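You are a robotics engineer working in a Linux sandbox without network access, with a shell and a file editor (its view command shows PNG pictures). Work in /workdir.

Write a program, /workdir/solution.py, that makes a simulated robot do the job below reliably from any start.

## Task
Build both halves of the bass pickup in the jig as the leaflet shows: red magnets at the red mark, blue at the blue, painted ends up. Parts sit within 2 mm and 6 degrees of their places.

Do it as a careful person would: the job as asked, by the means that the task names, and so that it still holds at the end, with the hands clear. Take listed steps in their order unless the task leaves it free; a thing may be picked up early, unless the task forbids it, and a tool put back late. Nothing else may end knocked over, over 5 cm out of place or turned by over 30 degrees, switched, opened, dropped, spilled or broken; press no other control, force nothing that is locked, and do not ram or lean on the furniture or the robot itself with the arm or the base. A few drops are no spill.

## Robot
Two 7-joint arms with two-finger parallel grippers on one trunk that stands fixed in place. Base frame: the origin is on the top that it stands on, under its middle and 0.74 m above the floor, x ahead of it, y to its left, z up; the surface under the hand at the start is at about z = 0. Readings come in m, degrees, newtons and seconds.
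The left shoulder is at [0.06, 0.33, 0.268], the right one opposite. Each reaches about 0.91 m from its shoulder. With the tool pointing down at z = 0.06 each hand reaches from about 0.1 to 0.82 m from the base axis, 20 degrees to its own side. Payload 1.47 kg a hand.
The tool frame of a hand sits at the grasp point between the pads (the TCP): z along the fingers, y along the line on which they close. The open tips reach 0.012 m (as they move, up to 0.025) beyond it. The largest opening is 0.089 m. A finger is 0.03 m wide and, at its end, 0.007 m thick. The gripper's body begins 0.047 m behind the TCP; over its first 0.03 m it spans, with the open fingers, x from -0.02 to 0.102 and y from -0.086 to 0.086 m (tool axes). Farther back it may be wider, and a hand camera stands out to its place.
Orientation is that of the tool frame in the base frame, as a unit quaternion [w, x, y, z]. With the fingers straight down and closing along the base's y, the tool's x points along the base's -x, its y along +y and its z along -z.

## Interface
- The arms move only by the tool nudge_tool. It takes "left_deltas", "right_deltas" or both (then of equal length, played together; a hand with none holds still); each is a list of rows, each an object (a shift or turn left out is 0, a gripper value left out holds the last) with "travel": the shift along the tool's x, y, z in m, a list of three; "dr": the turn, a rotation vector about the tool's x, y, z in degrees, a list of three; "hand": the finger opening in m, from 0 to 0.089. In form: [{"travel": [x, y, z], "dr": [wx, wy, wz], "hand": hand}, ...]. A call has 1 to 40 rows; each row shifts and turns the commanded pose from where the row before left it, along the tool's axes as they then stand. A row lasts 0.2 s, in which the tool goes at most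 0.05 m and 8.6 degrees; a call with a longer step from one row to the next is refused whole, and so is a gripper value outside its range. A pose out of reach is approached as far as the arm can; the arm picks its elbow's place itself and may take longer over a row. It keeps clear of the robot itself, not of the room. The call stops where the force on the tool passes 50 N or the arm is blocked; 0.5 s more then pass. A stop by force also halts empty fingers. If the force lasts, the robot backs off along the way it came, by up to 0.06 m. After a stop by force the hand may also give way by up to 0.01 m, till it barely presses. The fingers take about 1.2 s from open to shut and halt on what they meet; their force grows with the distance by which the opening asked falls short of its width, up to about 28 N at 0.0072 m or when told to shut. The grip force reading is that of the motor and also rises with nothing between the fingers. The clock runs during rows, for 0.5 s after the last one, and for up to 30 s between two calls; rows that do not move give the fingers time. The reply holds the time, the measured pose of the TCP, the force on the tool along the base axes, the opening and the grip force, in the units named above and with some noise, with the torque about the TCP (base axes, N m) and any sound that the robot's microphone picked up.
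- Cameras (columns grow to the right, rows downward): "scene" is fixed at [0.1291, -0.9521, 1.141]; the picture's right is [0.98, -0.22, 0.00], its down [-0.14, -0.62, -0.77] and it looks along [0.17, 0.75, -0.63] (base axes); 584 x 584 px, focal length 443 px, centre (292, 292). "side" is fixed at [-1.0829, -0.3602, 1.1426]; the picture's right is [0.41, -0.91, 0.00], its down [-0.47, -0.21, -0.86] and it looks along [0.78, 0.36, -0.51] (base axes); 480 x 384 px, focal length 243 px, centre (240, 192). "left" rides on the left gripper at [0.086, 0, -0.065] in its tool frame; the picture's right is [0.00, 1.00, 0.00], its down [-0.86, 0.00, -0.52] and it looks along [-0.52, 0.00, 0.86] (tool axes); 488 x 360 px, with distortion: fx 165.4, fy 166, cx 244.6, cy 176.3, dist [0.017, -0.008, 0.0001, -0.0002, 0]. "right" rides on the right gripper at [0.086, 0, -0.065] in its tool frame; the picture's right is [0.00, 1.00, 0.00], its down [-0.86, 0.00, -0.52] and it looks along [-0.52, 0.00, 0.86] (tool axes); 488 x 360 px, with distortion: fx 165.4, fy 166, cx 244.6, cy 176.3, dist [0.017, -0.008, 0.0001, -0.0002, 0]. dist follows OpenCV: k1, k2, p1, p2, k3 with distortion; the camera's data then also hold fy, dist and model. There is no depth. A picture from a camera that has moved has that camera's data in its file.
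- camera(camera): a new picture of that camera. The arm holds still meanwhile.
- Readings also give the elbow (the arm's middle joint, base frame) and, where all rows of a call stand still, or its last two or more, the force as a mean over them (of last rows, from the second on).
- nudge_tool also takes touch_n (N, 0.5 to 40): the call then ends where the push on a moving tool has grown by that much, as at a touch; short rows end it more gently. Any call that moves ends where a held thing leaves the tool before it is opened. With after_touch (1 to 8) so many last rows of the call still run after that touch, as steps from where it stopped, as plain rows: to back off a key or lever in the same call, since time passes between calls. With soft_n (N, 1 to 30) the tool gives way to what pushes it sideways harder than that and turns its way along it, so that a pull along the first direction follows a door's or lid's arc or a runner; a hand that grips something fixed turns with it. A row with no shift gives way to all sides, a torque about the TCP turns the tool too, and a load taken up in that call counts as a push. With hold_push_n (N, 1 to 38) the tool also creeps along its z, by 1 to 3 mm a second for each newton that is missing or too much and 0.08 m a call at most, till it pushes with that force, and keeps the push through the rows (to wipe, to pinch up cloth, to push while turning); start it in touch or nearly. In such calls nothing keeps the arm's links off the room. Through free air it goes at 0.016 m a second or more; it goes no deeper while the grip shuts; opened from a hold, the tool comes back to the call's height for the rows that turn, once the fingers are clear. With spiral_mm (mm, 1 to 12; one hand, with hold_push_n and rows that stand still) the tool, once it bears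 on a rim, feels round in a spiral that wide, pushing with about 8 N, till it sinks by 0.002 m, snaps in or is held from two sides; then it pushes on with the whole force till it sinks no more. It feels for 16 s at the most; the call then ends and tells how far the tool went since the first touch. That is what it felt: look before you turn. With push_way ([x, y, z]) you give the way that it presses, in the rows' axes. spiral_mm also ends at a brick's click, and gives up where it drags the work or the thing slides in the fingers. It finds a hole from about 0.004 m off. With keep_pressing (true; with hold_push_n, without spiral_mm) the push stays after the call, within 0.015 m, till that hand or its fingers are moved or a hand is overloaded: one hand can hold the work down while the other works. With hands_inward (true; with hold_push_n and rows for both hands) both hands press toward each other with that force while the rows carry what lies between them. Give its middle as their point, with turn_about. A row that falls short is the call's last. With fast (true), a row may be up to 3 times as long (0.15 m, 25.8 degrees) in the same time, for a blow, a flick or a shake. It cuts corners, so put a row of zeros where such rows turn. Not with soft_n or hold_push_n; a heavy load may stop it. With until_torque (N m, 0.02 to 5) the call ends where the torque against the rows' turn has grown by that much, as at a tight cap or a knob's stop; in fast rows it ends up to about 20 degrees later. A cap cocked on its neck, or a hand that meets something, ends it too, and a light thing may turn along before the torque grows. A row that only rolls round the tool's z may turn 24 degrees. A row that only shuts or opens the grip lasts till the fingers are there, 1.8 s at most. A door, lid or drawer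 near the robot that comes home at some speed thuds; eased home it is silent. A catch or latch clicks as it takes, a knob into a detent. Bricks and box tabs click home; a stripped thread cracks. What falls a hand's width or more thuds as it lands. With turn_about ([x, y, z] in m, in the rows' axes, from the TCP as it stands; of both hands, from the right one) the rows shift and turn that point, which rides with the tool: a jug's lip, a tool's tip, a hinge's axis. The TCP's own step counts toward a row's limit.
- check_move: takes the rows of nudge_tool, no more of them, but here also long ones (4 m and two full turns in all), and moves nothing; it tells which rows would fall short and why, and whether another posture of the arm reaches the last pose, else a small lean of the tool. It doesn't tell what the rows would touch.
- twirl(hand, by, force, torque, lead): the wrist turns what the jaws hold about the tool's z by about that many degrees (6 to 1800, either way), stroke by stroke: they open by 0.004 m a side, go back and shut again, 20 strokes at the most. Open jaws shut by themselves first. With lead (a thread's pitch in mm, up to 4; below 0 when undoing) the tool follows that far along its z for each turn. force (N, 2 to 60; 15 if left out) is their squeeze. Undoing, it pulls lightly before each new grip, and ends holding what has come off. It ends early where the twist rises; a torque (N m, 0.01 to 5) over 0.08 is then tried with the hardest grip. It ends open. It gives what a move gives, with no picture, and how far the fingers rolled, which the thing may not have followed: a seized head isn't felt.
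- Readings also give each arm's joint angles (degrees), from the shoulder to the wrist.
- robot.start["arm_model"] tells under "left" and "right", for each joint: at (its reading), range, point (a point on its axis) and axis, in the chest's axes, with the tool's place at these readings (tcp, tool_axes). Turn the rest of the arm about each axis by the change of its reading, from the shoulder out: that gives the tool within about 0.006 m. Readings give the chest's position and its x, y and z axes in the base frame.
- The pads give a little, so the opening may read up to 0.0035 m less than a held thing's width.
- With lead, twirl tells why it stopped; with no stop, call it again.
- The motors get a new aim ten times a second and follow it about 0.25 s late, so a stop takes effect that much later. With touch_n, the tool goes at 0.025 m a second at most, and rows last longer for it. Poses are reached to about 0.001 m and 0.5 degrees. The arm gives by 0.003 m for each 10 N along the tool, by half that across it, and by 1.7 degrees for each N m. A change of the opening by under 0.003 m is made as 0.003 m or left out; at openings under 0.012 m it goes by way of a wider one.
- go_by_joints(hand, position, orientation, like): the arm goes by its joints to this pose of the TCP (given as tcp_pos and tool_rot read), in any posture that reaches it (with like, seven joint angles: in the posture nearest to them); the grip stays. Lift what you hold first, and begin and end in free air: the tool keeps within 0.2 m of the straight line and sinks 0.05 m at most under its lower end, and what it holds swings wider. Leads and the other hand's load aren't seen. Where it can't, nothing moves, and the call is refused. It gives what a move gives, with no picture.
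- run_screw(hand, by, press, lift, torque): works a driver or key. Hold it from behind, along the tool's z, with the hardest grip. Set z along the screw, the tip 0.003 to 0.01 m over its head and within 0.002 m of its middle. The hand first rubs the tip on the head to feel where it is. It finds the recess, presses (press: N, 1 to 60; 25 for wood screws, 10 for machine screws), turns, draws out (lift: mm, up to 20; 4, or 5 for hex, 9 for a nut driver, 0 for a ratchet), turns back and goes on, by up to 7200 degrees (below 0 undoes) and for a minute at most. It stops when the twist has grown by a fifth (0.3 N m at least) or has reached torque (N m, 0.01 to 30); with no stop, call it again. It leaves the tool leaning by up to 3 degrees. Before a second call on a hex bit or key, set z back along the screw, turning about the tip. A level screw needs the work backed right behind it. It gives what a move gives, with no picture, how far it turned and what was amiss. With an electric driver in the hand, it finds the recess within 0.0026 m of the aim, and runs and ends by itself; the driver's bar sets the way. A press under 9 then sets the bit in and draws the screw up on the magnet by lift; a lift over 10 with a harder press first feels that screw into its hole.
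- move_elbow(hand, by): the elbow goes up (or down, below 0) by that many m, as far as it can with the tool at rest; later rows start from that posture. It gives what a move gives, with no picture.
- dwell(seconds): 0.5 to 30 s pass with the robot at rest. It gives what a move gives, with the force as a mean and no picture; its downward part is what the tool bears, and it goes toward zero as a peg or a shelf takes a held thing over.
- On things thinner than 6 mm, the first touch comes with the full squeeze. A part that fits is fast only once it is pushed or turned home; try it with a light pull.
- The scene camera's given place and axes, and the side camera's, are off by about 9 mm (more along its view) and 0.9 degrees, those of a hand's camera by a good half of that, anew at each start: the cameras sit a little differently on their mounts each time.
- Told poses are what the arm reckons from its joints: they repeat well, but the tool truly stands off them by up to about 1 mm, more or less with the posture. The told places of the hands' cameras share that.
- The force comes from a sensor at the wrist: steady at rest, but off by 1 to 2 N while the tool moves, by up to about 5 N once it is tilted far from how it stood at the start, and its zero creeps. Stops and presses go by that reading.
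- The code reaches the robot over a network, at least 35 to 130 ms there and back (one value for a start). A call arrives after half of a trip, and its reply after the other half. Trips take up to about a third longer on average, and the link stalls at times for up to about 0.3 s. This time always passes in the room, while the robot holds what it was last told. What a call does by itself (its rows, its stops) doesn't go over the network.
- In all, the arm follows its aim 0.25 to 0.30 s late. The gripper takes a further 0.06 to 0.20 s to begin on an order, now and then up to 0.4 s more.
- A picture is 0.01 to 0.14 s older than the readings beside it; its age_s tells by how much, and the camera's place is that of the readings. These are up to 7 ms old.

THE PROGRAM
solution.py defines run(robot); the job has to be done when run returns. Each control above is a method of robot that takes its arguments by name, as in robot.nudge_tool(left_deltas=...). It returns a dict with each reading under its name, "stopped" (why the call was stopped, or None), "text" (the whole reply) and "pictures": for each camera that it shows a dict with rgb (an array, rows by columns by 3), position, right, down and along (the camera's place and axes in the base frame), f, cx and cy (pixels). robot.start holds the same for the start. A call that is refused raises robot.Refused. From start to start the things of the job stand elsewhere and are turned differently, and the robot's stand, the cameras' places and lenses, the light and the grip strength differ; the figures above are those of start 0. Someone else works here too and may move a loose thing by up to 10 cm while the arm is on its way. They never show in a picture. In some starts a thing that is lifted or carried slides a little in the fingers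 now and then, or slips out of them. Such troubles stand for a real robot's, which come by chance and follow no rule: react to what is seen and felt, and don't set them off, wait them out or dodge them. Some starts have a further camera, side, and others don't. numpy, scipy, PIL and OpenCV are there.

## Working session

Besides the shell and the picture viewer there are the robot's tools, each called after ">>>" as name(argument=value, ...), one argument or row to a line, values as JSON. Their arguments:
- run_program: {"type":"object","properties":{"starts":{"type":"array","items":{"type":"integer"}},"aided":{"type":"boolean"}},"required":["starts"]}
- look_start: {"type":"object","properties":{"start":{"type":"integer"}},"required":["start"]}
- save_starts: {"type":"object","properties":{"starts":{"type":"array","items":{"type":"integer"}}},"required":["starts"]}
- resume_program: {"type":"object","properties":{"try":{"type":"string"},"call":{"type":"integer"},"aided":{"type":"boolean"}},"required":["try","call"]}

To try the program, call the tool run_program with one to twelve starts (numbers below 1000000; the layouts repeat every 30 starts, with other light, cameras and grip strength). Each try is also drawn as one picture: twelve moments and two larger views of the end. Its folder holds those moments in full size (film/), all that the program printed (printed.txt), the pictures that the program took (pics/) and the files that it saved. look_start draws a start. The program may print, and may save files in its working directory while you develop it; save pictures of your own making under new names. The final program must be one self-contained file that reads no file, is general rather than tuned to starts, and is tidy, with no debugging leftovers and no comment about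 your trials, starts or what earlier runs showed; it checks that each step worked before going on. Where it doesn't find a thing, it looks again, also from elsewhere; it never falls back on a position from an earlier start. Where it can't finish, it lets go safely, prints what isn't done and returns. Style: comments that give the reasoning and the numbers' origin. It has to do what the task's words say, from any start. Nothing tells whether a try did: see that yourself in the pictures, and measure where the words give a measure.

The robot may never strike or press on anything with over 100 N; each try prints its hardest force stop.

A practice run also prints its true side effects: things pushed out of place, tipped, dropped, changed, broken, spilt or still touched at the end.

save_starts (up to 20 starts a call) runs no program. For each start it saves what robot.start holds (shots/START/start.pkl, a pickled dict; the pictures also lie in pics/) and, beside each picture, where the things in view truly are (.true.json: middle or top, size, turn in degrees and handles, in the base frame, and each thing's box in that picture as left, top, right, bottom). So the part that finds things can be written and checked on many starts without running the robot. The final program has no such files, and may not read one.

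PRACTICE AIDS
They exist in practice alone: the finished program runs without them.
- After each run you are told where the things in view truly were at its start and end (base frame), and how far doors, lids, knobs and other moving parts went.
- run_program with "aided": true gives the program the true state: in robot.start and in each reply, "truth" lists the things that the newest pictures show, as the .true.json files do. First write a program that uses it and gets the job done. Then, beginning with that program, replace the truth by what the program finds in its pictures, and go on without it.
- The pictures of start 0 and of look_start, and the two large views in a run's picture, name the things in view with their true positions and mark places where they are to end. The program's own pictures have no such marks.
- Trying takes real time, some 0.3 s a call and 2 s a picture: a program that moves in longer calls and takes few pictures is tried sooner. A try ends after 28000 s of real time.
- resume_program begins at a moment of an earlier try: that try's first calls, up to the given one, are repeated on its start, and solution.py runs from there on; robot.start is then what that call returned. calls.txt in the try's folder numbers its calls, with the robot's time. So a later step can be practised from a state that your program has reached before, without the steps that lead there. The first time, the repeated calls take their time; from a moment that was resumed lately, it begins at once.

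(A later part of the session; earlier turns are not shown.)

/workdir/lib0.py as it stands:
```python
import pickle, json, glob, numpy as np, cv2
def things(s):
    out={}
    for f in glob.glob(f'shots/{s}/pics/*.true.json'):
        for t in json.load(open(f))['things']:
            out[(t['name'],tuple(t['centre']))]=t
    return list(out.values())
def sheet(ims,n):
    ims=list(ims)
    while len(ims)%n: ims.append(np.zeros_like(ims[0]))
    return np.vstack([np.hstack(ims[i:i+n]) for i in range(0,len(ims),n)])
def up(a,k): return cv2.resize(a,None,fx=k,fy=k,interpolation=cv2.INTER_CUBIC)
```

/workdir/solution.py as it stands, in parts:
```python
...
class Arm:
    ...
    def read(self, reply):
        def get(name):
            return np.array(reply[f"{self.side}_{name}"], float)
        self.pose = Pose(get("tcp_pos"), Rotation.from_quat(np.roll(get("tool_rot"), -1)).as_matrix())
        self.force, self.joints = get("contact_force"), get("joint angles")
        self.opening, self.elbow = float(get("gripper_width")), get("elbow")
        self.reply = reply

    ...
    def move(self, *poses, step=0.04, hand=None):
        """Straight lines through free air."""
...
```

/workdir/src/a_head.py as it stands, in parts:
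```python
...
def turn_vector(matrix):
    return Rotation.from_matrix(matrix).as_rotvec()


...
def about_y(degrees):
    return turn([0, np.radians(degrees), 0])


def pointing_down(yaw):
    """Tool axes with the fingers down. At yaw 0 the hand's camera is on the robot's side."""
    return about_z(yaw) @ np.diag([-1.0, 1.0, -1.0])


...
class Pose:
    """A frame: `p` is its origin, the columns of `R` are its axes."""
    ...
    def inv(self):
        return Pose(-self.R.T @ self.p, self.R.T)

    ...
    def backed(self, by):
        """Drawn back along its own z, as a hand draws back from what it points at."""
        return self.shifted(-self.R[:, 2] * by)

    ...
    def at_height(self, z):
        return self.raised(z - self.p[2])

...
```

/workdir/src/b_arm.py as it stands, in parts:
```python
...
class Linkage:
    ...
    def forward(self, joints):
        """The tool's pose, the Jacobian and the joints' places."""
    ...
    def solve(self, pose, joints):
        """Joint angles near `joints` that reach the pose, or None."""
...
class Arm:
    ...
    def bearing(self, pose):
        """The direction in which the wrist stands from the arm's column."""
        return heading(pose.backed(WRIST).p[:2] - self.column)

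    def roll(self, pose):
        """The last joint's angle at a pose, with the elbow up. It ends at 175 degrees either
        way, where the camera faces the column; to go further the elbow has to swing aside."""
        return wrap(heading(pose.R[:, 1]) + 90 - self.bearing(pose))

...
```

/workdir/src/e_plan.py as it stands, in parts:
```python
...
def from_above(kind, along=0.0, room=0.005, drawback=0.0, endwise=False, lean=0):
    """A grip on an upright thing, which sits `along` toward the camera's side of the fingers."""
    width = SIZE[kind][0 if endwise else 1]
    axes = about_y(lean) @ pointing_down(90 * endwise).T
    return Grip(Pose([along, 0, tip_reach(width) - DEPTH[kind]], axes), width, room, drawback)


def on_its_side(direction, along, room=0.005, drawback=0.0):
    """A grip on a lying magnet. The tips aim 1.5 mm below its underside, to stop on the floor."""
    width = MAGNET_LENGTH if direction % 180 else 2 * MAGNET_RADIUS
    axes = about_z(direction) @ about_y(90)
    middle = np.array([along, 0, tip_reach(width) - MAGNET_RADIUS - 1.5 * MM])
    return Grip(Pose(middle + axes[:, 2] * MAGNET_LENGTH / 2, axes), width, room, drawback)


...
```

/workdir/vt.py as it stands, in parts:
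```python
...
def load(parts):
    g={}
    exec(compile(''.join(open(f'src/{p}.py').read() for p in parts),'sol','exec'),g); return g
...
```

```bash
cd /workdir; cat src/d_find.py; cat src/dev3.py; cat t5.py; cat mk.sh lg.sh ed.py
```

```text
# --------------------------------------------------------------------------- finding things

def paintedness(rgb, colour):
    """About 0.5 on the paint and below 0.1 on wood, copper, brass and anything grey."""
    r, g, b = np.moveaxis(rgb, -1, 0)
    if colour == "red":
        return (r - g - 1.5 * np.maximum(g - b, 0)) / (r + 15)
    return (b - np.maximum(r, g) / 2 - r / 2) / (b + 15)


def label_pixels(view):
    """The middles of the jig's red and blue labels in a picture, or None."""
    found = {colour: [] for colour in COLOURS}
    # Bluish light tints the brackets beside the blue label, and glare pales both labels.
    for colour, threshold in itertools.product(COLOURS, (0.3, 0.2, 0.4, 0.14)):
        mask = ndimage.binary_closing(paintedness(view.rgb, colour) > threshold, iterations=2)
        blobs = ndimage.label(mask)[0]
        for index in np.flatnonzero(np.bincount(blobs.ravel()) > 60)[1:]:
            points = view.on_level(np.argwhere(blobs == index)[:, ::-1], JIG_TOP)[:, :2] / MM
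            middle, sides, _ = cv2.minAreaRect(points.astype(np.float32))
            # Before the camera is calibrated, sizes may be off by a fifth.
            if np.allclose(sorted(sides, reverse=True), np.divide(MARK_SIZE, MM), rtol=0.2, atol=2):
                found[colour].append(np.r_[np.multiply(middle, MM), JIG_TOP])
    apart = np.linalg.norm(MARK["red"] - MARK["blue"])
    for pair in itertools.product(*found.values()):
        if abs(np.linalg.norm(pair[0] - pair[1]) / apart - 1) < 0.2:
            return view.project(np.array(pair))
    return None


def jig_in(view):
    """The jig's rough pose from one picture, or None."""
    pixels = label_pixels(view)
    if pixels is None:
        return None
    red, blue = view.on_level(pixels, JIG_TOP)
    return Pose((red + blue) / 2, about_z(heading(blue - red) - heading(MARK["blue"])))


def calibrate_on(views, jig):
    """Solve for the jig's pose and the camera's mount from pictures at several turns of
    the hand: first by the labels' middles, then by their edges."""
    sightings = [(view, label_pixels(view)) for view in views]
    loose = leeway(20, 20, 0, 0, 0, 5)

    def misfit(state):
        marks = jig.varied(state[:6] * loose[:6])(list(MARK.values()))
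        return np.concatenate([state, *((view.project(marks, state[6:] * MOUNT_LEEWAY) - pixels).ravel()
                                        for view, pixels in sightings if pixels is not None)])

    state = least_squares(misfit, np.zeros(12), loss="soft_l1", f_scale=2).x
    views[0].arm.mount = state[6:] * MOUNT_LEEWAY
    return fit(views, flat_shape("jig"), jig.varied(state[:6] * loose[:6]), loose,
               (6, 4, 3, 2, 1.5, 1.5), calibrate=True)


def nearest_views(views, point, count=3):
    """The views that see a point from closest by. They are all of one arm, since the two
    arms' readings differ by a millimetre or two."""
    views = sorted(views, key=lambda view: (not view.sees(np.array([point]))[0],
                                            np.linalg.norm(view.told.p - point)))
    return [view for view in views if view.arm is views[0].arm][:count]


def colour_at(views, points):
    """The median colour at some points, in the first of the views that sees half of them."""
    for view in views:
        seen = view.sees(points)
        if seen.mean() >= 0.5:
            return np.median(view.sample(view.project(points[seen])), axis=0)
    return np.zeros(3)


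class EdgeMap:
    """The edges in all views, laid on one level of the bench and sorted by direction.
    What really lies at that level adds up from view to view; the rest is smeared out."""

    CELL, SECTORS = 2 * MM, 8

    def __init__(self, views, z):
        eyes = np.array([view.told.p[:2] for view in views])
        self.z, self.corner = z, eyes.min(0) - 0.2
        x, y = (np.arange(a, b, self.CELL) for a, b in zip(self.corner, eyes.max(0) + 0.2))
        grid = np.stack(np.meshgrid(x, y, [z], indexing="ij"), -1)[:, :, 0]
        total, weights = 0, 1e-3
        for view in views:
            picture = view.sample(view.project(grid))
            dx, dy = (cv2.Sobel(picture, -1, *order) / 8 for order in ((0, 1), (1, 0)))
            slopes = np.array([np.linalg.norm(dx * np.cos(a) + dy * np.sin(a), axis=2)
                               for a in np.arange(self.SECTORS) * np.pi / self.SECTORS])
            slopes = np.maximum(slopes - np.roll(slopes, self.SECTORS // 2, axis=0), 0)
            slopes = ndimage.maximum_filter(slopes, (1, 2, 2))
            way = view.told.p - grid
            weight = ndimage.binary_erosion(view.sees(grid), iterations=2) * (
                way[..., 2] / np.linalg.norm(way, axis=2)) ** 4      # steep views are the sharp ones
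            total, weights = total + slopes / (slopes + 8) * weight, weights + weight
        self.strength = (total / np.maximum(weights, 0.1)).astype(np.float32)

    def oblongs(self, length, width, count):
        """The best poses for a rectangle of that size, each with a `score` from 0 to 1."""
        outline = oblong(length, width, ANY)
        side = np.round(np.array([heading(np.cross(t, UP) * np.sign(np.cross(t, UP) @ p))
                                  for p, t in zip(outline[:, :3], outline[:, 3:6])])) % 360
        pad = int(np.hypot(length, width) / 2 / self.CELL) + 1
        padded = np.pad(self.strength, ((0, 0), (pad, pad), (pad, pad)))
        rows, columns = self.strength.shape[1:]
        best, best_yaw = np.zeros((2, rows, columns), np.float32)
        for yaw in np.arange(0, 180, np.degrees(1.2 / pad)):
            sides = []
            for facing in np.unique(side):
                points = outline[side == facing, :3]
                points = points[np.linspace(0, len(points) - 1, 8).astype(int)] @ about_z(yaw).T
                plane = padded[round((facing + yaw) / 180 * self.SECTORS) % self.SECTORS]
                sides.append(sum(plane[i:i + rows, j:j + columns] for i, j in
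                                 np.round(points[:, :2] / self.CELL).astype(int) + pad) / 8)
            score = (sum(sides) / 4 + np.minimum.reduce(sides)) / 2    # all four sides have to show
            best_yaw[score > best] = yaw
            best = np.maximum(best, score)
        peaks = np.argwhere((best == ndimage.maximum_filter(best, 7)) & (best > 0.2))
        poses = []
        for i, j in sorted(peaks, key=lambda peak: -best[tuple(peak)])[:count]:
            poses.append(Pose([*(self.corner + (np.array([i, j]) - 0.5) * self.CELL), self.z], about_z(best_yaw[i, j])))
            poses[-1].score = best[i, j]
        return poses


def bench_picture(view, z, cell=MM):
    """The steep part of a view as a map of the level z: its points, colours and what is seen."""
    steps = np.arange(-1, 1, cell / (view.told.p[2] - z)) * (view.told.p[2] - z) * 1.1
    grid = np.stack(np.meshgrid(view.told.p[0] + steps, view.told.p[1] + steps, [z]), -1)[:, :, 0]
    return grid, view.sample(view.project(grid)), view.sees(grid)


def spots(image, radius, threshold):
    """Indices of the round bright spots in an image: where it curves down in every direction."""
    xx, xy, yy = (ndimage.gaussian_filter(image, 0.6 * radius, order) * (0.6 * radius) ** 2
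                  for order in ((2, 0), (1, 1), (0, 2)))
    roundness = -(xx + yy) / 2 - np.hypot((xx - yy) / 2, xy)
    return np.argwhere((roundness == ndimage.maximum_filter(roundness, 5)) & (roundness > threshold))


def hole_rows(view):
    """Rows of four evenly spaced dark holes: the pixels of each row's middle and of its ends."""
    grid, colours, seen = bench_picture(view, 0.02)
    holes = np.array([grid[i, j] for i, j in spots(-np.log(colours.mean(2).clip(0) + 10), 4, 0.04)
                      if seen[i, j]]).reshape(-1, 3)
    rows = []
    for a, b in itertools.combinations(holes, 2):
        if 0.027 < np.linalg.norm(b - a) < 0.045:       # 36 mm, seen at a slant or at another level
            inner = [np.linalg.norm(holes - (a + (b - a) * t), axis=1).min() for t in (1 / 3, 2 / 3)]
            if max(inner) < 2 * MM:
                rows.append(view.project(np.array([(a + b) / 2, a, b])))
    return rows


def paint_spots(view, colour, jig):
    """The pixels of lone spots of paint as large as a magnet's end. The lettering breaks
    the jig's label up into such spots, so the label is left out."""
    grid, colours, seen = bench_picture(view, JIG_TOP)
    seen &= (abs(jig.inv()(grid) - MARK[colour])[..., :2] > np.divide(MARK_SIZE, 2) + 2 * MM).any(-1)
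    paint = paintedness(colours.clip(0), colour)
    ring = np.round(arc(0 * UP, 9, ANY)[:, :2]).astype(int)
    found = []
    for i, j in spots(np.maximum(paint, -0.1), 4, 0.03):
        around = paint[tuple(np.clip(ring + [i, j], 0, len(paint) - 1).T)]
        # A quarter of the ring round it may touch the paint of its neighbours.
        if seen[i, j] and paint[i, j] > 0.12 and np.sort(around)[-5] < 0.5 * paint[i, j]:
            found.append(view.project(grid[i, j])[None])
    return found


def triangulate(views, sightings):
    """Points on the bench that two or more views agree on. `sightings` holds for each view a
    list of pixel arrays, whose first pixel counts. Yields each point and who saw it."""
    rays = [(view, pixels, view.camera().p, unit(view.rays(pixels[0])[0]))
            for view, seen in zip(views, sightings) for pixels in seen]
    squashes = [np.eye(3) - np.outer(ray[3], ray[3]) for ray in rays]

    def meet(group):
        point = np.linalg.solve(sum(squashes[i] for i in group),
                                sum(squashes[i] @ rays[i][2] for i in group))
        return point, max(np.linalg.norm(squashes[i] @ (point - rays[i][2])) for i in group)

    groups = []
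    for pair in itertools.combinations(range(len(rays)), 2):
        a, b = (rays[i] for i in pair)
        if a[0] is not b[0] and a[3] @ b[3] < 0.97:      # rays under 14 degrees apart tell no height
            point, miss = meet(pair)
            if miss < 1.5 * MM and -0.003 < point[2] < 0.057:
                group = [i for i, ray in enumerate(rays)
                         if np.linalg.norm(squashes[i] @ (point - ray[2])) < 3 * MM]
                groups.append((-len({rays[i][0] for i in group}), miss, group))
    taken = set()
    for _, _, group in sorted(groups):
        if taken.isdisjoint(group):
            taken.update(group)
            yield meet(group)[0], [rays[i][:2] for i in group]


def best_fit(views, shape, guesses, loose):
    """The best of the fits from several first guesses; a nearly perfect one ends the search."""
    poses = []
    for guess in guesses:
        poses.append(fit(views, shape, guess, loose))
        if poses[-1].match > 0.93:
            break
    return max(poses, key=lambda pose: pose.match)


def around(pose, spread=3 * MM):
    """First guesses that together catch a thing within 5 mm of a pose."""
    return [pose.shifted([x * spread, y * spread, 0]) for x in (0, -1, 1) for y in (0, -1, 1)]


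def fit_flat(views, kind, guess):
    """A plate, coil or cover lies level, unless it fits clearly better leaning on an edge."""
    shape, level = loose_shape(kind), guess.levelled()
    pose = best_fit(views, shape, around(level), leeway(3, 3, 2, 0, 0, 4))
    if pose.match > 0.93:
        return pose
    leans = [level.varied(np.radians([0, 0, 0, *lean, 0])) for lean in ((18, 0), (-18, 0), (0, 12), (0, -12))]
    leaning = best_fit(views, shape, [guess, *leans], leeway(2, 2, 2, 12, 12, 4))
    return leaning if leaning.match > pose.match + 0.1 else pose


def distinct(things, apart, least):
    """Of things found twice, the better match counts."""
    kept = []
    for thing in sorted(things, key=lambda thing: -thing.pose.match):
        if thing.pose.match > least and all(np.hypot(*(thing.pose.p - other.pose.p)[:2]) > apart for other in kept):
            kept.append(thing)
    return kept


def find_holed(views):
    """Coils and covers: a coil is much darker than the bench, a cover brighter."""
    things = []
    for middle, seers in triangulate(views, [hole_rows(view) for view in views]):
        view, pixels = min(seers, key=lambda seer: np.linalg.norm(seer[0].told.p - middle))
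        a, b = view.on_level(pixels[1:], middle[2])
        guess = Pose(middle, about_z(heading(b - a)))
        face = colour_at([view], guess([[x, y, 0] for x in (-0.012, 0, 0.012) for y in (-0.007, 0.007)]))
        kind = "cover" if face.mean() > 0.8 * np.median(view.rgb) else "coil"
        things.append(Thing(kind, fit_flat(nearest_views(views, middle), kind, guess)))
    return distinct(things, 0.02, 0.45)


def find_plates(views):
    """Plates lie on their risers or, once dropped, on the bench, the board or the jig."""
    things = []
    for z in (0.003, 0.010, 0.019):
        for guess in EdgeMap(views, z).oblongs(*SIZE["plate"][:2], 12):
            close = nearest_views(views, guess.p)
            face = guess([[x, y, 0] for x in (-0.02, -0.006, 0.006, 0.02) for y in (-0.006, 0, 0.006)])
            # Brass has under half as much blue as green; a highlight whitens it in one view only.
            if any(b < 0.45 * g and g > 0.6 * r for r, g, b in (colour_at([view], face) for view in close)):
                things.append(Thing("plate", fit_flat(close, "plate", guess)))
    return distinct(things, 0.02, 0.45)


def find_stand(views):
    """The magnets' stand: an oblong of its size that is browner and darker than the bench."""
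    for guess in EdgeMap(views, SIZE["stand"][2]).oblongs(*SIZE["stand"][:2], 6):
        close = nearest_views(views, guess.p)
        r, g, b = colour_at(close, guess(STAND_HOLES * [1, 0.3, 1]))
        if r > 1.1 * g and g > b and g < 0.85 * colour_at(close, guess(OUTLINE["stand"][:, :3] * 1.25))[1]:
            pose = fit(close, flat_shape("stand"), guess, leeway(3, 3, 2, 0, 0, 3))
            if pose.match > 0.5:
                return pose.at_height(SIZE["stand"][2])
    return None


def lying(cap, direction):
    """A magnet that lies with its paint at `cap`, pointing along a heading; its x points up."""
    axes = about_z(direction) @ about_y(90) @ about_z(180)
    return Pose(cap - axes @ CAP, axes)


def fit_lying(views, colour, cap):
    """The steel lies where a stripe beside the paint differs from both of its sides."""
    stripe = np.array([[[0, y, -d] for d in np.linspace(0.008, 0.018, 6)] for y in (0, 0.0062, -0.0062)])

    def contrast(pose):
        middle, left, right = np.concatenate([view.sample(view.project(pose(stripe))) for view in views], 1)
        return np.minimum(*(np.linalg.norm(middle - side, axis=1) for side in (left, right))).mean()

    guess = max((lying(cap, direction) for direction in range(0, 360, 6)), key=contrast)
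    return fit(views, magnet_shape(colour, True), guess, leeway(0, 1.5, 1.5, 6, swell=BLEED), (2.5, 1.5, 1.5))


def find_magnets(views, colour, jig, floor_under):
    """A survey's heights are good to 3 mm. That tells a magnet that stands (paint 17 mm above
    its floor) from one that lies (4 mm) and from those printed on the leaflet."""
    things = []
    for cap, seers in triangulate(views, [paint_spots(view, colour, jig) for view in views]):
        close = nearest_views([view for view, _ in seers], cap)
        pose = fit(close, magnet_shape(colour), Pose(cap - CAP), leeway(2, 2, 2, swell=BLEED), (2, 1.5, 1.5))
        r, g, _ = colour_at(close, arc(cap * [1, 1, 0] + UP * BOARD_TOP, 0.012, ANY)[:, :3])
        floor = max(floor_under(pose.p), BOARD_TOP if g > 1.3 * r else 0)      # the board is green
        height = pose(CAP)[2] - floor
        if -0.003 < height < 0.011:
            things.append(Thing(colour, fit_lying(close, colour, np.r_[cap[:2], floor + MAGNET_RADIUS])))
        elif 0.011 <= height < 0.023:
            match, pose = pose.match, pose.at_height(floor + MAGNET_LENGTH)
            pose.match = match
            things.append(Thing(colour, pose))
    return distinct(things, 0.005, 0.35)



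# ---- development wrapper
import pickle, time, sys, traceback
LOG=[]; _T0=time.time(); _F=open('dbg.txt','w')
def dbg(*a): print(*a,file=_F,flush=True)
def mm(v): return np.round(np.asarray(v)*1000,1).tolist()
def ps(P): return '%s yaw %.1f tilt %.1f'%(mm(P.p),P.yaw,P.tilt)+(' m %.2f s %.2f'%(P.match,getattr(P,'seen',-1)) if hasattr(P,'match') else '')
_NAMES={'plate':'plate','coil':'wound','cover':'cover','red':'north','blue':'south','jig':'jig'}
_S={'truth':None,'job':None}
def tr(kind,pose):
    T=[t for t in _S['truth'] or [] if _NAMES[kind] in t['name']]
    if not T: return ''
    c=pose([0,0,-SIZE[kind][2]/2]); t=min(T,key=lambda t:np.linalg.norm(t['centre']-c))
    return 'TRUE d %s yaw %s tilt %s'%(mm(c-t['centre']),t['yaw'],t['tilt'])
def _look(self):
    o=self.robot.camera(camera=self.side); v=View(o['pictures'][self.side],self); _S['truth']=o.get('truth')
    j=_S['job']; tag=sys._getframe(1).f_code.co_name
    rep={k:x for k,x in self.reply.items() if k not in('pictures','truth','arm_model')}
    st=dict(mount=self.mount.copy(),eye=self.eye,jig=j.bench.jig and (j.bench.jig.p,j.bench.jig.R),load=j.load and (j.load.kind,j.grip.held.p,j.grip.held.R),
            coils={k:(c.p,c.R) for k,c in j.bench.coils.items()},filled=[s.filled for s in j.bench.slots])
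    o=dict(o); o['state']=st; LOG.append((tag,self.side,rep,o)); dbg('  look #%d %s t %.0f'%(len(LOG)-1,tag,self.reply['clock'])); return v
Arm.look=_look
def _wrap(cls,name,after):
    f=getattr(cls,name)
    def g(self,*a,**k):
        try: r=f(self,*a,**k)
        except Setback as e:
            if cls is Job: dbg('  !!',name,e)
            raise
        after(self,r,*a,**k); return r
    setattr(cls,name,g)
def _rel(s): return 'p %s f %s w %.1f'%(mm(s.pose.p),s.force.tolist(),s.opening*1000)
_wrap(Arm,'settle',lambda s,r,goal:dbg('    settle miss',mm((goal.inv()@s.pose).p),'%.2f'%(goal.inv()@s.pose).yaw))
_wrap(Arm,'feel',lambda s,r,pose,*a,**k:dbg('    feel',r,'short',mm((pose.inv()@s.pose).p),_rel(s)))
_wrap(Arm,'grip',lambda s,r,*a:dbg('    grip',_rel(s)))
_re=Arm.raise_elbow
def _e(s):
    j,t,p=s.joints,s.reply['clock'],s.pose.p; _re(s)
    if s.reply['clock']!=t: dbg('    ELBOW',s.side,j.round().tolist(),s.joints.round().tolist(),'dt %.1f'%(s.reply['clock']-t),mm(s.pose.p-p),s.reply['stopped'])
Arm.raise_elbow=_e
_wrap(Arm,'repose',lambda s,r,*a:dbg('    REPOSE',s.side))
_wrap(Job,'sight_jig',lambda s,r,v:dbg('    jig',ps(r)))
_wrap(Job,'sight_coil',lambda s,r,v,j,h:dbg('    coil',h,mm(s.bench.coils[h].p-NEST[h]),'%.2f'%s.bench.coils[h].yaw,'m %.2f s %.2f'%(_S['fit'].match,_S['fit'].seen)))
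_wrap(Job,'sight_part',lambda s,r,v,t:dbg('    part',ps(t.pose),tr(t.kind,t.pose)))
_wrap(Job,'sight_load',lambda s,r,v,d:dbg('    load',ps(r),'m %.2f'%_S['fit'].match,'blind',tr(s.load.kind,v.tool@s.grip.held)))
_wrap(Job,'try_in',lambda s,r,sl,sp,a:dbg('    TRY',sl.kind,a,r))
_wrap(Job,'close_on',lambda s,r,a,t,g:dbg('    held',ps(r.held)))
_wrap(Job,'calibrate',lambda s,r,a:dbg('  cal',a.side,mm(a.mount[:3]),np.degrees(a.mount[3:]).round(2),ps(s.bench.jig)))
_wrap(Job,'take_stock',lambda s,r:[dbg('  loose',t.kind,ps(t.pose)) for t in s.bench.loose])
_wrap(Job,'is_seated',lambda s,r,v,j,sl:dbg('    seated',sl,r,'off',ps((j@s.bench.place_of(sl)).inv()@_S['seat']),'m %.2f s %.2f'%(_S['seat'].match,_S['seat'].seen),tr(sl.kind,_S['seat'])))
_wrap(Bench,'best_plan',lambda s,r,sl,b:dbg('PLAN',sl,'ASIDE' if r[1] is None else '',r[0].arm.side,r[0].thing.kind,'cost %.1f drawback %.1f'%(r[0].cost,r[0].grip.drawback),ps(r[0].pose),'real %.0f'%(time.time()-_T0)))
for _n in('hand_over','seat','put_aside','take','audit','recover'): _wrap(Job,_n,lambda s,r,*a,_n=_n:dbg('  done',_n))
_fit=fit
def fit(*a,**k):
    r=_fit(*a,**k); _S['fit']=r
    if sys._getframe(1).f_code.co_name=='is_seated': _S['seat']=r
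    return r
_bf=best_fit
def best_fit(*a,**k):
    r=_bf(*a,**k)
    if sys._getframe(1).f_code.co_name=='is_seated': _S['seat']=r
    return r
_init=Job.__init__
class _P:
    def __init__(s,r): s.r=r
    def __getattr__(s,n):
        f=getattr(s.r,n)
        if n not in('go_by_joints','move_elbow','nudge_tool'): return f
        def g(**k):
            try: o=f(**k)
            except s.r.Refused as e: dbg('    REFUSED',n,str(e)[:300]); raise
            if o['stopped'] and 'touch_n' not in k: dbg('    STOP',o['stopped'][:200],'t',o['clock'])
            return o
        return g
def _i(s,r): _init(s,_P(r)); _S['job']=s
Job.__init__=_i
_run=run
def run(robot):
    try: _run(robot)
    except Exception: dbg(traceback.format_exc()); print(traceback.format_exc())
    pickle.dump(LOG,open('log.pkl','wb')); dbg('END real %.0f'%(time.time()-_T0))
# offline planner check on the true layouts
from vt import *
import time,sys
G=load(['a_head','b_arm','c_view','d_find','e_plan']); globals().update(G)
class A(Arm):
    def __init__(s,side,y): s.side=side; s.column=np.array([.06,y]); s.aim=Pose([.2,y*2,.25],pointing_down(0))
NAMES={'plate':'plate','coil':'wound','cover':'cover','red':'north','blue':'south'}
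def allthings(s):
    T={}
    for t in things(s): T[(t['name'],tuple(np.round(t['centre'],2)))]=t
    return list(T.values())
rng=np.random.default_rng(0)
for s in range(30):
    T=allthings(s); arms=[A('L',.33),A('R',-.33)]; B=Bench(arms)
    j=[t for t in T if 'jig' in t['name']][0]; B.jig=Pose([*j['centre'][:2],.018],about_z(j['yaw']))
    ins=[t['centre'] for t in T if 'pole' in t['name'] and abs(t['centre'][2]-.022)<.002]
    best=None
    for x in(.26,.31):
        for y in np.arange(-.5,-.2,.05):
            P=Pose([x,y,.018],about_z(90)); e=sum(np.linalg.norm((P(STAND_HOLES)-c)[:,:2],axis=1).min() for c in ins)
            if best is None or e<best[0]: best=e,P
    B.stand=best[1]
    for t in T:
        for k,n in NAMES.items():
            if n in t['name']:
                c=np.array(t['centre'])
                if k in COLOURS and t['tilt']>45:
                    a=rng.uniform(0,360); P=lying(c+about_z(a)[:,0]*.00725,a)
                else: P=Pose(c+UP*SIZE[k][2]/2,about_z(t['yaw']))
                P.match=1; B.loose.append(Thing(k,P))
    leaf=[t for t in T if 'leaflet' in t['name']]
    busy=arms[0]; out=[]; t0=time.time(); lm=1
    for slot in B.slots:
        try: plan,sl=B.best_plan(slot,busy)
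        except Setback as e: out.append('--'); slot.filled=True; continue
        busy=plan.arm; B.loose.remove(plan.thing)
        tools=[plan.pose@plan.grip.held.inv()]
        if sl and not plan.thing.lies: tools.append(B.easiest(busy,plan.grip,plan.thing,B.ways_in(plan.thing,slot))[1]@plan.grip.held.inv())
        slot.filled=True
        if leaf:
            Lf=Pose([*leaf[0]['centre'][:2],0],about_z(leaf[0]['yaw']+90)).inv()
            for tool in tools:
                q=Lf(tool(HAND)); q=q[abs(q[:,1])<.25]
                if len(q): lm=min(lm,(-.096+.73*q[:,2]-q[:,0]).min())
        out.append('%s%s%s%.0f%s'%(busy.side,'~'*plan.thing.lies,'' if sl else '!',plan.cost,'(%d)'%plan.grip.drawback if plan.grip.drawback else ''))
    print(s,' '.join(out),'leaf %.0f t %.1f'%(lm*1000,time.time()-t0))
#!/bin/bash
# mk.sh [dev]
cd /workdir; cat src/{a_head,b_arm,c_view,d_find,e_plan,f_job}.py > solution.py
[ "$1" = dev ] && cat src/dev3.py >> solution.py
python3 -m py_compile solution.py && wc -l solution.py
#!/bin/bash
# compact log
grep -v "look #\|    jig\|    coil \|  done\|  loose" runs/$1/dbg.txt | sed 's/ at the red mark/@R/;s/ at the blue mark/@B/;s/yaw /y/g;s/tilt /t/g;s/, /,/g;s/  */ /g' | cut -c1-${2:-150}
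def sub(path,a,b):
    path='src/'+path+'.py'
    s=open(path).read(); assert s.count(a)==1,(path,a,s.count(a)); open(path,'w').write(s.replace(a,b))
def between(path,a,b,new):
    path='src/'+path+'.py'
    s=open(path).read(); i=s.index(a); j=s.index(b,i) if b else len(s); open(path,'w').write(s[:i]+new+s[j:])
```

```bash
cd /workdir; sed -n 1,135p src/f_job.py | sed -n 38,135p
```

```text
    def other(self, arm):
        return self.arms[arm is self.arms[0]]

    def park(self, arm):
        if abs(arm.aim.p[1]) < 0.6 or arm.aim.p[2] < 0.24:
            arm.go(Pose([0.2, 0.62 * arm.outward, 0.25], pointing_down(150 * arm.outward)))

    def use(self, arm):
        self.park(self.other(arm))
        self.busy = arm

    def attempt(self, arm, tool):
        """Note a pose as failed; the caller strikes it out again once it has worked."""
        self.bench.failed.append((arm, tool))

    def worked(self):
        self.bench.failed.pop()

    # ---- looking

    def sweep(self):
        """Pictures along the whole bench, from other places each time."""
        x, shift = SWEEPS[self.sweeps % len(SWEEPS)]
        self.sweeps += 1
        views = []
        for arm, order in ((self.busy, 1), (self.other(self.busy), -1)):
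            self.use(arm)
            for y in STATIONS[arm.side][::order]:
                arm.go(survey_pose(arm, x, y + shift), hand=OPEN)
                views.append(arm.look())
        return views

    def calibrate(self, arm):
        """The cameras sit up to a centimetre off their told places. Seen from three sides
        and heights, the jig's labels tell by how much."""
        self.use(arm)
        views = []
        for yaw, z in ((0, 0.08), (90 * arm.outward, 0.07), (180, 0.10)):
            poses = [looking_at(self.bench.jig.p, yaw + swing, z) for swing in (0, 30, -30)]
            arm.go(min(poses, key=lambda pose: max(strain(arm, pose), 3)), hand=OPEN)
            views.append(arm.look())
        jig = calibrate_on(views, self.bench.jig)
        if jig.match < 0.8:
            arm.mount = np.zeros(6)
            raise Setback(f"the {arm.side} camera could not be calibrated")
        self.bench.jig, arm.calibrated = jig, True

    def find_jig(self, views):
        guesses = [guess for guess in map(jig_in, views) if guess]
        for guess in guesses + [self.bench.jig] * bool(self.bench.jig):
            seated = [Thing(slot.kind, guess @ self.bench.place_of(slot)) for slot in self.bench.slots if slot.filled]
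            close = [view.past(seated, 2 * MM) for view in nearest_views(views, guess.p)]
            pose = best_fit(close, flat_shape("jig"), around(guess), leeway(4, 4, 2, 0, 0, 3))
            if pose.match > 0.6 or not close[0].arm.calibrated:
                self.bench.jig = (pose if close[0].arm.calibrated else guess).at_height(JIG_TOP)
                return
        raise Setback("the jig is not in sight")

    def sight_jig(self, view):
        """The jig in a close picture. What is measured against it in the same picture is
        free of the errors in the arm's readings."""
        view = view.past(self.bench.seated(), 2 * MM)
        jig = best_fit([view], flat_shape("jig"), around(self.bench.jig), leeway(3, 3, 1, 0.3, 0.3, 2))
        if jig.match < 0.6 or jig.seen < 0.2:
            raise Setback("the jig is not where it was")
        self.bench.jig = jig.levelled().at_height(JIG_TOP)
        return jig

    def sight_coil(self, view, jig, half):
        """Follow a coil within the play of its nest."""
        bench, top = self.bench, UP * TOP["coil"]
        coil = fit([view], flat_shape("coil", bench.open_holes(half)), jig @ bench.coils[half].shifted(top),
                   leeway(0.7, 0.7, 0.2, 0, 0, 1), (2.5, 1.5, 1.5))
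        if coil.match > 0.5:
            bench.coils[half] = (jig.inv() @ coil).levelled().at_height(0)

    def take_stock(self):
        """Find the jig, the stand and every part that is not in its place yet."""
        bench, views = self.bench, self.sweep()
        self.find_jig(views)
        for arm in (self.busy, self.other(self.busy)):
            if not arm.calibrated:
                self.calibrate(arm)
        self.audit()
        wanted = [slot.kind for slot in bench.missing()]
        found = find_holed(views) + (find_plates(views) if "plate" in wanted else [])
        bench.stand = find_stand(views) or bench.stand
        coils = [Box("coil", thing.pose) for thing in found + bench.seated() if thing.kind == "coil"]
        for colour in set(wanted) & set(COLOURS):       # a glint on a coil's copper can pass for red paint
            found += [thing for thing in find_magnets(views, colour, bench.jig, bench.floor_under)
                      if clearance(thing.pose([CAP]), coils) > 1.5 * MM]
        found = [thing for thing in found if not any(
            other.kind == thing.kind and np.linalg.norm(other.pose.p - thing.pose.p) < 0.006
            for other in bench.seated())]
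        # A cover that sits askew on its coil shows no dark holes; it is looked for there.
        for slot in bench.slots:
            if slot.kind == "cover" and slot.tried and not slot.filled:
                found.append(Thing("cover", bench.jig @ bench.place_of(slot)))
```

```bash
cd /workdir; cat vt.py; python3 - <<'E'
import pickle,numpy as np
s=pickle.load(open('shots/0/start.pkl','rb'))
import json
print(json.dumps(s['arm_model'],default=lambda x:np.asarray(x).tolist())[:3000])
E
```

```text
from lib0 import *
import types
import numpy as np
np.set_printoptions(suppress=True,linewidth=200,precision=3)
def load(parts):
    g={}
    exec(compile(''.join(open(f'src/{p}.py').read() for p in parts),'sol','exec'),g); return g
class FA:
    def __init__(s,side): s.side=side; s.mount=np.zeros(6); s.eye=np.array([.086,0,-.065])
def views(path,g,arms=None):
    arms=arms or {a:FA(a) for a in('left','right')}; out=[]
    for tag,side,rep,o in pickle.load(open(path,'rb')):
        g['Arm'].read(arms[side],rep); v=g['View'](o['pictures'][side],arms[side]); v.tag=tag; v.truth=o.get('truth'); out.append(v)
    return out,arms
def ortho(v,pose,w,h,res=0.00025):
    x=np.arange(-w/2,w/2,res); y=np.arange(h/2,-h/2,-res); X,Y=np.meshgrid(x,y)
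    P=pose(np.stack([X,Y,0*X],-1)); return np.clip(v.sample(v.project(P)),0,255).astype(np.uint8)[...,::-1].copy()
def draw(v,items,k=4,box=None,gain=1):
    im=up(np.clip(v.rgb*gain,0,255).astype(np.uint8)[...,::-1],k)
    for pose,shape in items:
        o=shape(pose.inv()(v.camera().p)); P=pose(o[:,:3]); vis=v.sees(P)
        for u,s in zip(v.project(P),vis):
            cv2.circle(im,tuple(np.round(((u+.5)*k-.5)*8).astype(int)),8,(0,255,0) if s else (255,0,255),-1,cv2.LINE_AA,3)
    if box is not None: im=im[box[1]*k:box[3]*k,box[0]*k:box[2]*k]
    return im
{"left": {"at": [25.27, 9.83, 16.66, 89.85, -2.87, 80.72, -137.85], "range": [[-175.0, 175.0], [-116.0, 118.0], [-175.0, 175.0], [-3.0, 181.0], [-175.0, 175.0], [-95.0, 178.0], [-175.0, 175.0]], "point": [[0.06, 0.33, 0.0], [0.06, 0.33, 0.0], [0.1052, 0.3086, 0.2887], [0.1436, 0.2739, 0.2801], [0.4061, 0.0415, 0.3014], [0.4061, 0.0415, 0.3014], [0.4624, -0.0095, 0.2044]], "axis": [[0.0, 0.0, -1.0], [0.4268, 0.9043, 0.0], [-0.1544, 0.0729, -0.9853], [0.6644, 0.7458, -0.0489], [-0.7317, 0.6623, 0.161], [0.6712, 0.7413, 0.0005], [-0.0005, -0.0002, 1.0]], "slides": [false, false, false, false, false, false, false], "tcp": [0.4625, -0.0094, 0.0546], "tool_axes": [[-1.0, 0.0002, -0.0005], [0.0002, 1.0, 0.0002], [0.0005, 0.0002, -1.0]]}, "right": {"at": [-87.42, -14.88, -1.25, 123.82, -0.25, 70.97, 91.34], "range": [[-175.0, 175.0], [-116.0, 118.0], [-175.0, 175.0], [-3.0, 181.0], [-175.0, 175.0], [-95.0, 178.0], [-175.0, 175.0]], "point": [[0.06, -0.33, 0.0], [0.06, -0.33, 0.0], [0.0566, -0.2548, 0.2832], [0.0578, -0.3056, 0.2967], [0.0663, -0.6546, 0.2588], [0.0663, -0.6546, 0.2588], [0.0684, -0.7307, 0.1619]], "axis": [[0.0, 0.0, 1.0], [0.999, 0.0451, 0.0], [-0.0116, 0.2565, 0.9665], [0.9997, 0.0239, 0.0056], [0.0245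, -0.9455, -0.3247], [0.9997, 0.0254, 0.0014], [0.0015, -0.0014, -1.0]], "slides": [false, false, false, false, false, false, false], "tcp": [0.0686, -0.7309, 0.0121], "tool_axes": [[-1.0, -0.0019, -0.0015], [-0.0019, 1.0, -0.0014], [0.0015, -0.0014, -1.0]]}}
```

```bash
cd /workdir; cat > t9.py <<'E'
from vt import *
G=load(['a_head','b_arm','c_view','d_find','e_plan']); globals().update(G)
st=pickle.load(open('shots/0/start.pkl','rb'))
class R: start=st
L,Rr=Arm(R,'left'),Arm(R,'right')
def nat(a,pose,j3=0):
    lk=a.linkage; joints=np.array([-a.outward*a.bearing(pose),0,j3,120,0,60,a.outward*a.roll(pose)])
    w=np.array([1,1,1,.2,.2,.2])
    for _ in range(60):
        tool,J,pts=lk.forward(joints)
        e=np.r_[pose.p-tool.p,turn_vector(pose.R@tool.R.T)]*w
        if np.linalg.norm(e)<1e-4: return joints
        J=J*w[:,None]; J[:,2]=0
        s=np.degrees(J.T@np.linalg.solve(J@J.T+1e-5*np.eye(6),e)); joints=joints+s*min(1,20/abs(s).max())
    return joints*np.nan
if __name__=='__main__':
  for a in (L,Rr):
    o=a.outward
    g=Pose([0.28,0,0.10],pointing_down(90*o)@about_y(50))
    print('giver',a.side,nat(a,g).round(), g.backed(.25).p, nat(a,g.at_height(.14)).round())
    th=g@on_its_side(0,.017).held; hold=th@from_above('red',AT_EDGE).held.inv()
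    b=Rr if a is L else L
    print(' taker',nat(b,hold).round(),nat(b,hold.backed(.1)).round(),hold.backed(.25).p)
  for r in (.19,.22,.25,.28,.32,.4,.5,.6,.7):
    print(r,[nat(L,Pose([.06+r,.33,z],pointing_down(180))).round()[[1,3,5]].tolist() for z in (.03,.09,.14,.2)])
  import glob
  for f in sorted(glob.glob('runs/02[23]*/log.pkl')):
    for tag,side,rep,o in pickle.load(open(f,'rb')):
        if tag=='hand_over': print(f[5:17],side,np.round(rep['left_joint angles']).tolist(),np.round(rep['right_joint angles']).tolist()); break
E
python3 t9.py
cat > t10.py <<'E'
from vt import *
def allthings(s):
    T={}
    for t in things(s): T[(t['name'],tuple(np.round(t['centre'],2)))]=t
    return list(T.values())
for s in range(30):
    out=[]
    for t in allthings(s):
        c=np.array(t['centre']); r=np.hypot(c[0]-.06,abs(c[1])-.33)
        if r<.2: out.append('%s%s r%.0f'%(t['name'][:12],'~' if t['tilt']>45 else '',r*1000))
    print(s,out)
E
python3 t10.py
```

```text
giver left [  46.   -7.    0.  158.  107.   34. -142.] [0.28  0.192 0.261] [  47.  -16.    0.  159.   97.   32. -129.]
 taker [ 47. -20.   0. 163.  78.  27.  67.] [ 28. -45.   0. 167.  49.  48.  87.] [ 0.28  -0.195  0.319]
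giver right [  46.   -7.    0.  158.  107.   34. -142.] [ 0.28  -0.192  0.261] [  47.  -16.    0.  160.   97.   32. -129.]
 taker [ 47. -20.   0. 163.  79.  27.  67.] [ 28. -45.   0. 167.  49.  48.  87.] [0.28  0.195 0.319]
0.19 [[-33.0, 185.0, 28.0], [-54.0, 181.0, 53.0], [-61.0, 175.0, 66.0], [-63.0, 166.0, 77.0]]
0.22 [[-23.0, 179.0, 24.0], [-41.0, 176.0, 45.0], [-50.0, 171.0, 59.0], [-54.0, 163.0, 71.0]]
0.25 [[-15.0, 173.0, 22.0], [-32.0, 171.0, 41.0], [-40.0, 166.0, 54.0], [-45.0, 159.0, 67.0]]
0.28 [[-9.0, 167.0, 22.0], [-24.0, 165.0, 38.0], [-32.0, 161.0, 51.0], [-37.0, 154.0, 63.0]]
0.32 [[-2.0, 160.0, 23.0], [-15.0, 158.0, 37.0], [-22.0, 154.0, 48.0], [-28.0, 148.0, 60.0]]
0.4 [[10.0, 144.0, 27.0], [0.0, 142.0, 38.0], [-6.0, 139.0, 47.0], [-11.0, 134.0, 57.0]]
0.5 [[24.0, 122.0, 35.0], [16.0, 120.0, 43.0], [12.0, 118.0, 51.0], [7.0, 113.0, 60.0]]
0.6 [[39.0, 95.0, 45.0], [33.0, 94.0, 52.0], [30.0, 91.0, 59.0], [27.0, 86.0, 67.0]]
0.7 [[62.0, 55.0, 63.0], [58.0, 52.0, 70.0], [56.0, 47.0, 77.0], [nan, nan, nan]]
022_start1/l right [-97.0, 9.0, 144.0, 158.0, 108.0, 29.0, -145.0] [-34.0, -71.0, 56.0, 164.0, 90.0, 95.0, 67.0]
022_start21/ left [-38.0, -75.0, 57.0, 164.0, 91.0, 100.0, 68.0] [58.0, 22.0, -35.0, 156.0, -72.0, -60.0, 13.0]
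023_start12/ left [-106.0, 30.0, 140.0, 162.0, 39.0, 22.0, 91.0] [-49.0, 38.0, 70.0, 165.0, -48.0, -18.0, -30.0]
023_start34/ right [-0.0, -11.0, 46.0, 159.0, 108.0, 41.0, -140.0] [0.0, -54.0, 42.0, 171.0, 84.0, 63.0, 76.0]
023_start47/ left [-40.0, -56.0, 63.0, 158.0, 90.0, 84.0, 62.0] [66.0, 24.0, -43.0, 156.0, -72.0, -62.0, 14.0]
023_start53/ left [-107.0, 30.0, 141.0, 163.0, 39.0, 22.0, 90.0] [-7.0, 19.0, 28.0, 158.0, -72.0, -40.0, 3.0]
0 []
1 ['pickup cover r191', 'north pole m~ r143', 'north pole m r180', 'south pole m r175', 'south pole m r175']
2 ['north pole m r192']
3 ['north pole m r193']
4 ['south pole m~ r188']
5 []
6 ['north pole m r151', 'north pole m r180', 'south pole m r175', 'south pole m~ r126']
7 []
8 ['north pole m r155']
9 []
10 ['wound coil r196']
11 ['north pole m~ r135', 'north pole m r180', 'south pole m r175', 'south pole m r175']
12 ['wound coil r189', 'north pole m r189', 'south pole m~ r142', 'south pole m r183']
13 []
14 []
15 []
16 ['brass base p r157', 'wound coil r162', 'north pole m~ r191', 'south pole m~ r168', 'south pole m r163']
17 ['north pole m r159', 'north pole m r180', 'south pole m r160', 'south pole m r187']
18 ['pickup cover r149', 'north pole m r190', 'north pole m r180', 'south pole m r184', 'south pole m r179']
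19 []
20 ['north pole m r175', 'north pole m r182', 'south pole m r194']
21 ['north pole m r188', 'north pole m r149', 'south pole m~ r187']
22 []
23 ['north pole m r175', 'north pole m r182']
24 ['south pole m r194']
25 ['wound coil r159', 'north pole m r191', 'north pole m r180']
26 []
27 []
28 []
29 []
```

```bash
cd /workdir; cat > ex12.py <<'E'
import time,re
def nat(a,pose,j3=0):
    lk=a.linkage; joints=np.array([-a.outward*a.bearing(pose),0,j3,120,0,60,a.outward*a.roll(pose)])
    w=np.array([1,1,1,.2,.2,.2])
    for _ in range(60):
        tool,J,pts=lk.forward(joints)
        e=np.r_[pose.p-tool.p,turn_vector(pose.R@tool.R.T)]*w
        if np.linalg.norm(e)<1e-4: return joints
        J=J*w[:,None]; J[:,2]=0
        s=np.degrees(J.T@np.linalg.solve(J@J.T+1e-5*np.eye(6),e)); joints=joints+s*min(1,20/abs(s).max())
    return joints
def run(robot):
    L,R=Arm(robot,'left'),Arm(robot,'right')
    J=lambda q:' '.join('%d'%round(x) for x in q)
    def jump(a,pose,show=True):
        like=nat(a,pose)
        t=a.reply['clock']; t0=time.time()
        try: a.read(robot.go_by_joints(hand=a.side,position=pose.p.tolist(),like=[float(x) for x in like],orientation=np.roll(Rotation.from_matrix(pose.R).as_quat(),1).tolist()))
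        except robot.Refused as e: print('REFUSED',pose.p.round(2),J(like),str(e)[:60]); return False
        a.aim=pose
        if show: print(pose.p.round(2),'like',J(like),'| got',J(a.joints) if abs(like-a.joints).max()>3 else 'same','dt %.1f/%.1f'%(a.reply['clock']-t,time.time()-t0),a.reply['stopped'] or '')
        return True
    def rows(a,p):
        try: a.move(p); print('    rows',p.p.round(2),J(a.joints))
        except Setback as e: print('    rows',e,J(a.joints))
    jump(R,Pose([.2,-.62,.25],pointing_down(-150)))
    jump(L,Pose([.33,0,.2],pointing_down(0)))
    jump(L,Pose([.33,.1,.14],pointing_down(120)))
    for yaw in (180,90):
        for r in (.33,.28,.24,.20):
            P=Pose([.06+r*np.cos(-.5),.33+r*np.sin(-.5),.14],pointing_down(yaw-29))
            if jump(L,P) and r<.3:
                rows(L,P.at_height(.075)); rows(L,P)
    for r,lean in((.14,20),(.11,30)):
        P=Pose([.06+r*np.cos(-.5),.33+r*np.sin(-.5),.14],pointing_down(180-29)@about_y(-lean))
        if jump(L,P): rows(L,P.at_height(.09)); rows(L,P)
    jump(L,Pose([.33,.1,.14],pointing_down(120)))
    g=Pose([0.28,0,0.10],pointing_down(90)@about_y(50))
    jump(L,g.at_height(.14)); rows(L,g)
    th=g@on_its_side(0,.017).held; hold=th@from_above('red',AT_EDGE).held.inv()
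    jump(R,Pose([.3,-.35,.2],pointing_down(-120)))
    if jump(R,hold.backed(.1)): rows(R,hold.backed(.02)); rows(R,hold.backed(.1))
E
cat src/{a_head,b_arm,c_view,d_find,e_plan}.py ex12.py > solution.py
```

```text
(no output)
```

>>> run_program(
  starts=[0],
)

```text
start 0: the program ran to its end; ended at 54 s after 36 calls; force stops 0; side effects: none; picture: runs/025_start0/film.png
truly, at the start (base frame, m): pickup jig middle [0.261, -0.251, 0.012], turned 42.0 degrees; brass base plate middle [0.259, 0.03, 0.017], turned -87.0 degrees; wound coil middle [0.388, -0.021, 0.016], turned 162.0 degrees; pickup cover middle [0.39, 0.084, 0.013], turned 39.0 degrees; north pole magnet middle [0.256, -0.427, 0.01], turned 155.0 degrees; north pole magnet middle [0.365, -0.449, 0.01], turned -121.0 degrees; brass base plate middle [0.259, -0.06, 0.017], turned -92.0 degrees; wound coil middle [0.323, -0.06, 0.016], turned -85.0 degrees; pickup cover middle [0.387, -0.089, 0.015], turned 108.0 degrees; south pole magnet middle [0.365, -0.423, 0.01], turned -149.0 degrees; south pole magnet middle [0.336, -0.434, 0.022], turned -90.0 degrees; coil board middle [0.325, -0.015, 0.008], turned -90.0 degrees; blue tour t-shirt middle [0.341, -0.787, 0.046], its own corners (two of the hem, then the upper outer ends) [[0.383, -0.688, 0.002], [0.365, -0.72, 0.002], [0.301, -0.69, 0.031], [0.315, -0.691, 0.004]], the middle of its top edge [0.32, -0.845, 0.079], 12% lying open; pickup leaflet middle [0.554, -0.287, 0.133], turned -94.0 degrees; power plug middle [0.467, 0.216, 0.009], turned -90.0 degrees; screw carton middle [0.685, 0.105, 0.02], turned -96.0 degrees
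truly, at the end (base frame, m): pickup jig middle [0.261, -0.251, 0.012], turned 42.0 degrees; brass base plate middle [0.259, 0.03, 0.017], turned -87.0 degrees; wound coil middle [0.388, -0.021, 0.016], turned 162.0 degrees; pickup cover middle [0.39, 0.084, 0.013], turned 39.0 degrees; north pole magnet middle [0.365, -0.449, 0.01], turned -121.0 degrees; brass base plate middle [0.259, -0.06, 0.017], turned -92.0 degrees; wound coil middle [0.323, -0.06, 0.016], turned -85.0 degrees; pickup cover middle [0.387, -0.089, 0.015], turned 108.0 degrees; south pole magnet middle [0.365, -0.423, 0.01], turned -149.0 degrees; south pole magnet middle [0.336, -0.434, 0.022], turned -90.0 degrees; coil board middle [0.325, -0.015, 0.008], turned -90.0 degrees; patch plug middle [0.248, 0.216, 0.011], turned -90.0 degrees; patch lead middle [0.347, 0.236, 0.007]; patch plug middle [0.248, 0.256, 0.011], turned -90.0 degrees; power plug middle [0.467, 0.216, 0.009], turned -90.0 degrees; patch plug middle [0.248, 0.288, 0.011], turned -90.0 degrees
[ 0.2  -0.62  0.25] like -64 -30 0 141 0 69 -94 | got same dt 4.4/7.9 
[0.33 0.   0.2 ] like 51 -6 0 129 0 58 -129 | got same dt 6.0/2.8 
[0.33 0.1  0.14] like 40 -15 0 148 0 47 -20 | got same dt 3.0/3.4 
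[0.35 0.17 0.14] like 29 -20 0 153 0 47 0 | got same dt 1.2/1.4 
[0.31 0.2  0.14] like 29 -32 0 161 0 51 0 | got same dt 1.2/1.4 
    rows [0.31 0.2  0.08] 28 -20 1 166 1 34 -1
    rows [0.31 0.2  0.14] 28 -32 1 162 1 50 -1
[0.27 0.21 0.14] like 29 -43 0 168 0 55 0 | got same dt 1.1/1.1 
    rows [0.27 0.21 0.08] 28 -31 2 173 1 38 -1
    rows [0.27 0.21 0.14] 27 -43 1 168 1 55 -1
[0.24 0.23 0.14] like 29 -57 0 174 0 63 0 | got same dt 1.1/1.8 
    rows [0.24 0.23 0.08] 28 -45 2 181 2 45 -1
    rows [0.24 0.23 0.14] 28 -57 1 174 0 63 -1
[0.35 0.17 0.14] like 29 -20 0 152 0 47 -90 | got same dt 2.6/4.6 
[0.31 0.2  0.14] like 29 -32 0 161 0 51 -90 | got same dt 1.0/1.8 
    rows [0.31 0.2  0.08] 30 -20 -1 166 -1 35 -90
    rows [0.31 0.2  0.14] 30 -32 -1 162 -1 50 -90
[0.27 0.21 0.14] like 29 -43 0 168 0 55 -90 | got same dt 1.0/1.8 
    rows [0.27 0.21 0.08] 30 -31 -1 173 -1 38 -89
    rows [0.27 0.21 0.14] 30 -43 -1 168 -1 55 -89
[0.24 0.23 0.14] like 29 -57 0 174 0 63 -90 | got same dt 1.1/2.1 
    rows [0.24 0.23 0.08] 30 -45 -2 181 -2 45 -89
    rows [0.24 0.23 0.14] 30 -57 -1 174 -1 63 -90
[0.18 0.26 0.14] like 29 -48 0 168 0 80 0 | got same dt 2.5/2.8 
    rows [0.18 0.26 0.09] 28 -40 1 174 1 67 -1
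    rows [0.18 0.26 0.14] 28 -48 1 168 0 80 -1
[0.16 0.28 0.14] like 29 -43 0 167 0 86 0 | got same dt 1.0/1.1 
    rows [0.16 0.28 0.09] 28 -34 2 171 1 73 -1
    rows [0.16 0.28 0.14] 28 -43 2 167 1 86 -1
[0.33 0.1  0.14] like 40 -15 0 148 0 47 -20 | got 37 -14 4 148 1 47 -20 dt 1.5/1.9 
[0.28 0.   0.14] like 47 -16 0 159 97 32 -129 | got same dt 3.0/3.4 
    rows [0.28 0.   0.1 ] 45 -7 1 158 106 34 -142
[ 0.3  -0.35  0.2 ] like -5 -48 0 160 0 68 -65 | got same dt 42.8/2.4 
[ 0.28 -0.1   0.2 ] like 28 -45 0 167 49 48 87 | got same dt 3.8/4.7 
    rows [ 0.28 -0.05  0.14] 38 -25 5 164 72 32 73
    rows [ 0.28 -0.1   0.2 ] 27 -45 1 167 50 49 86
```

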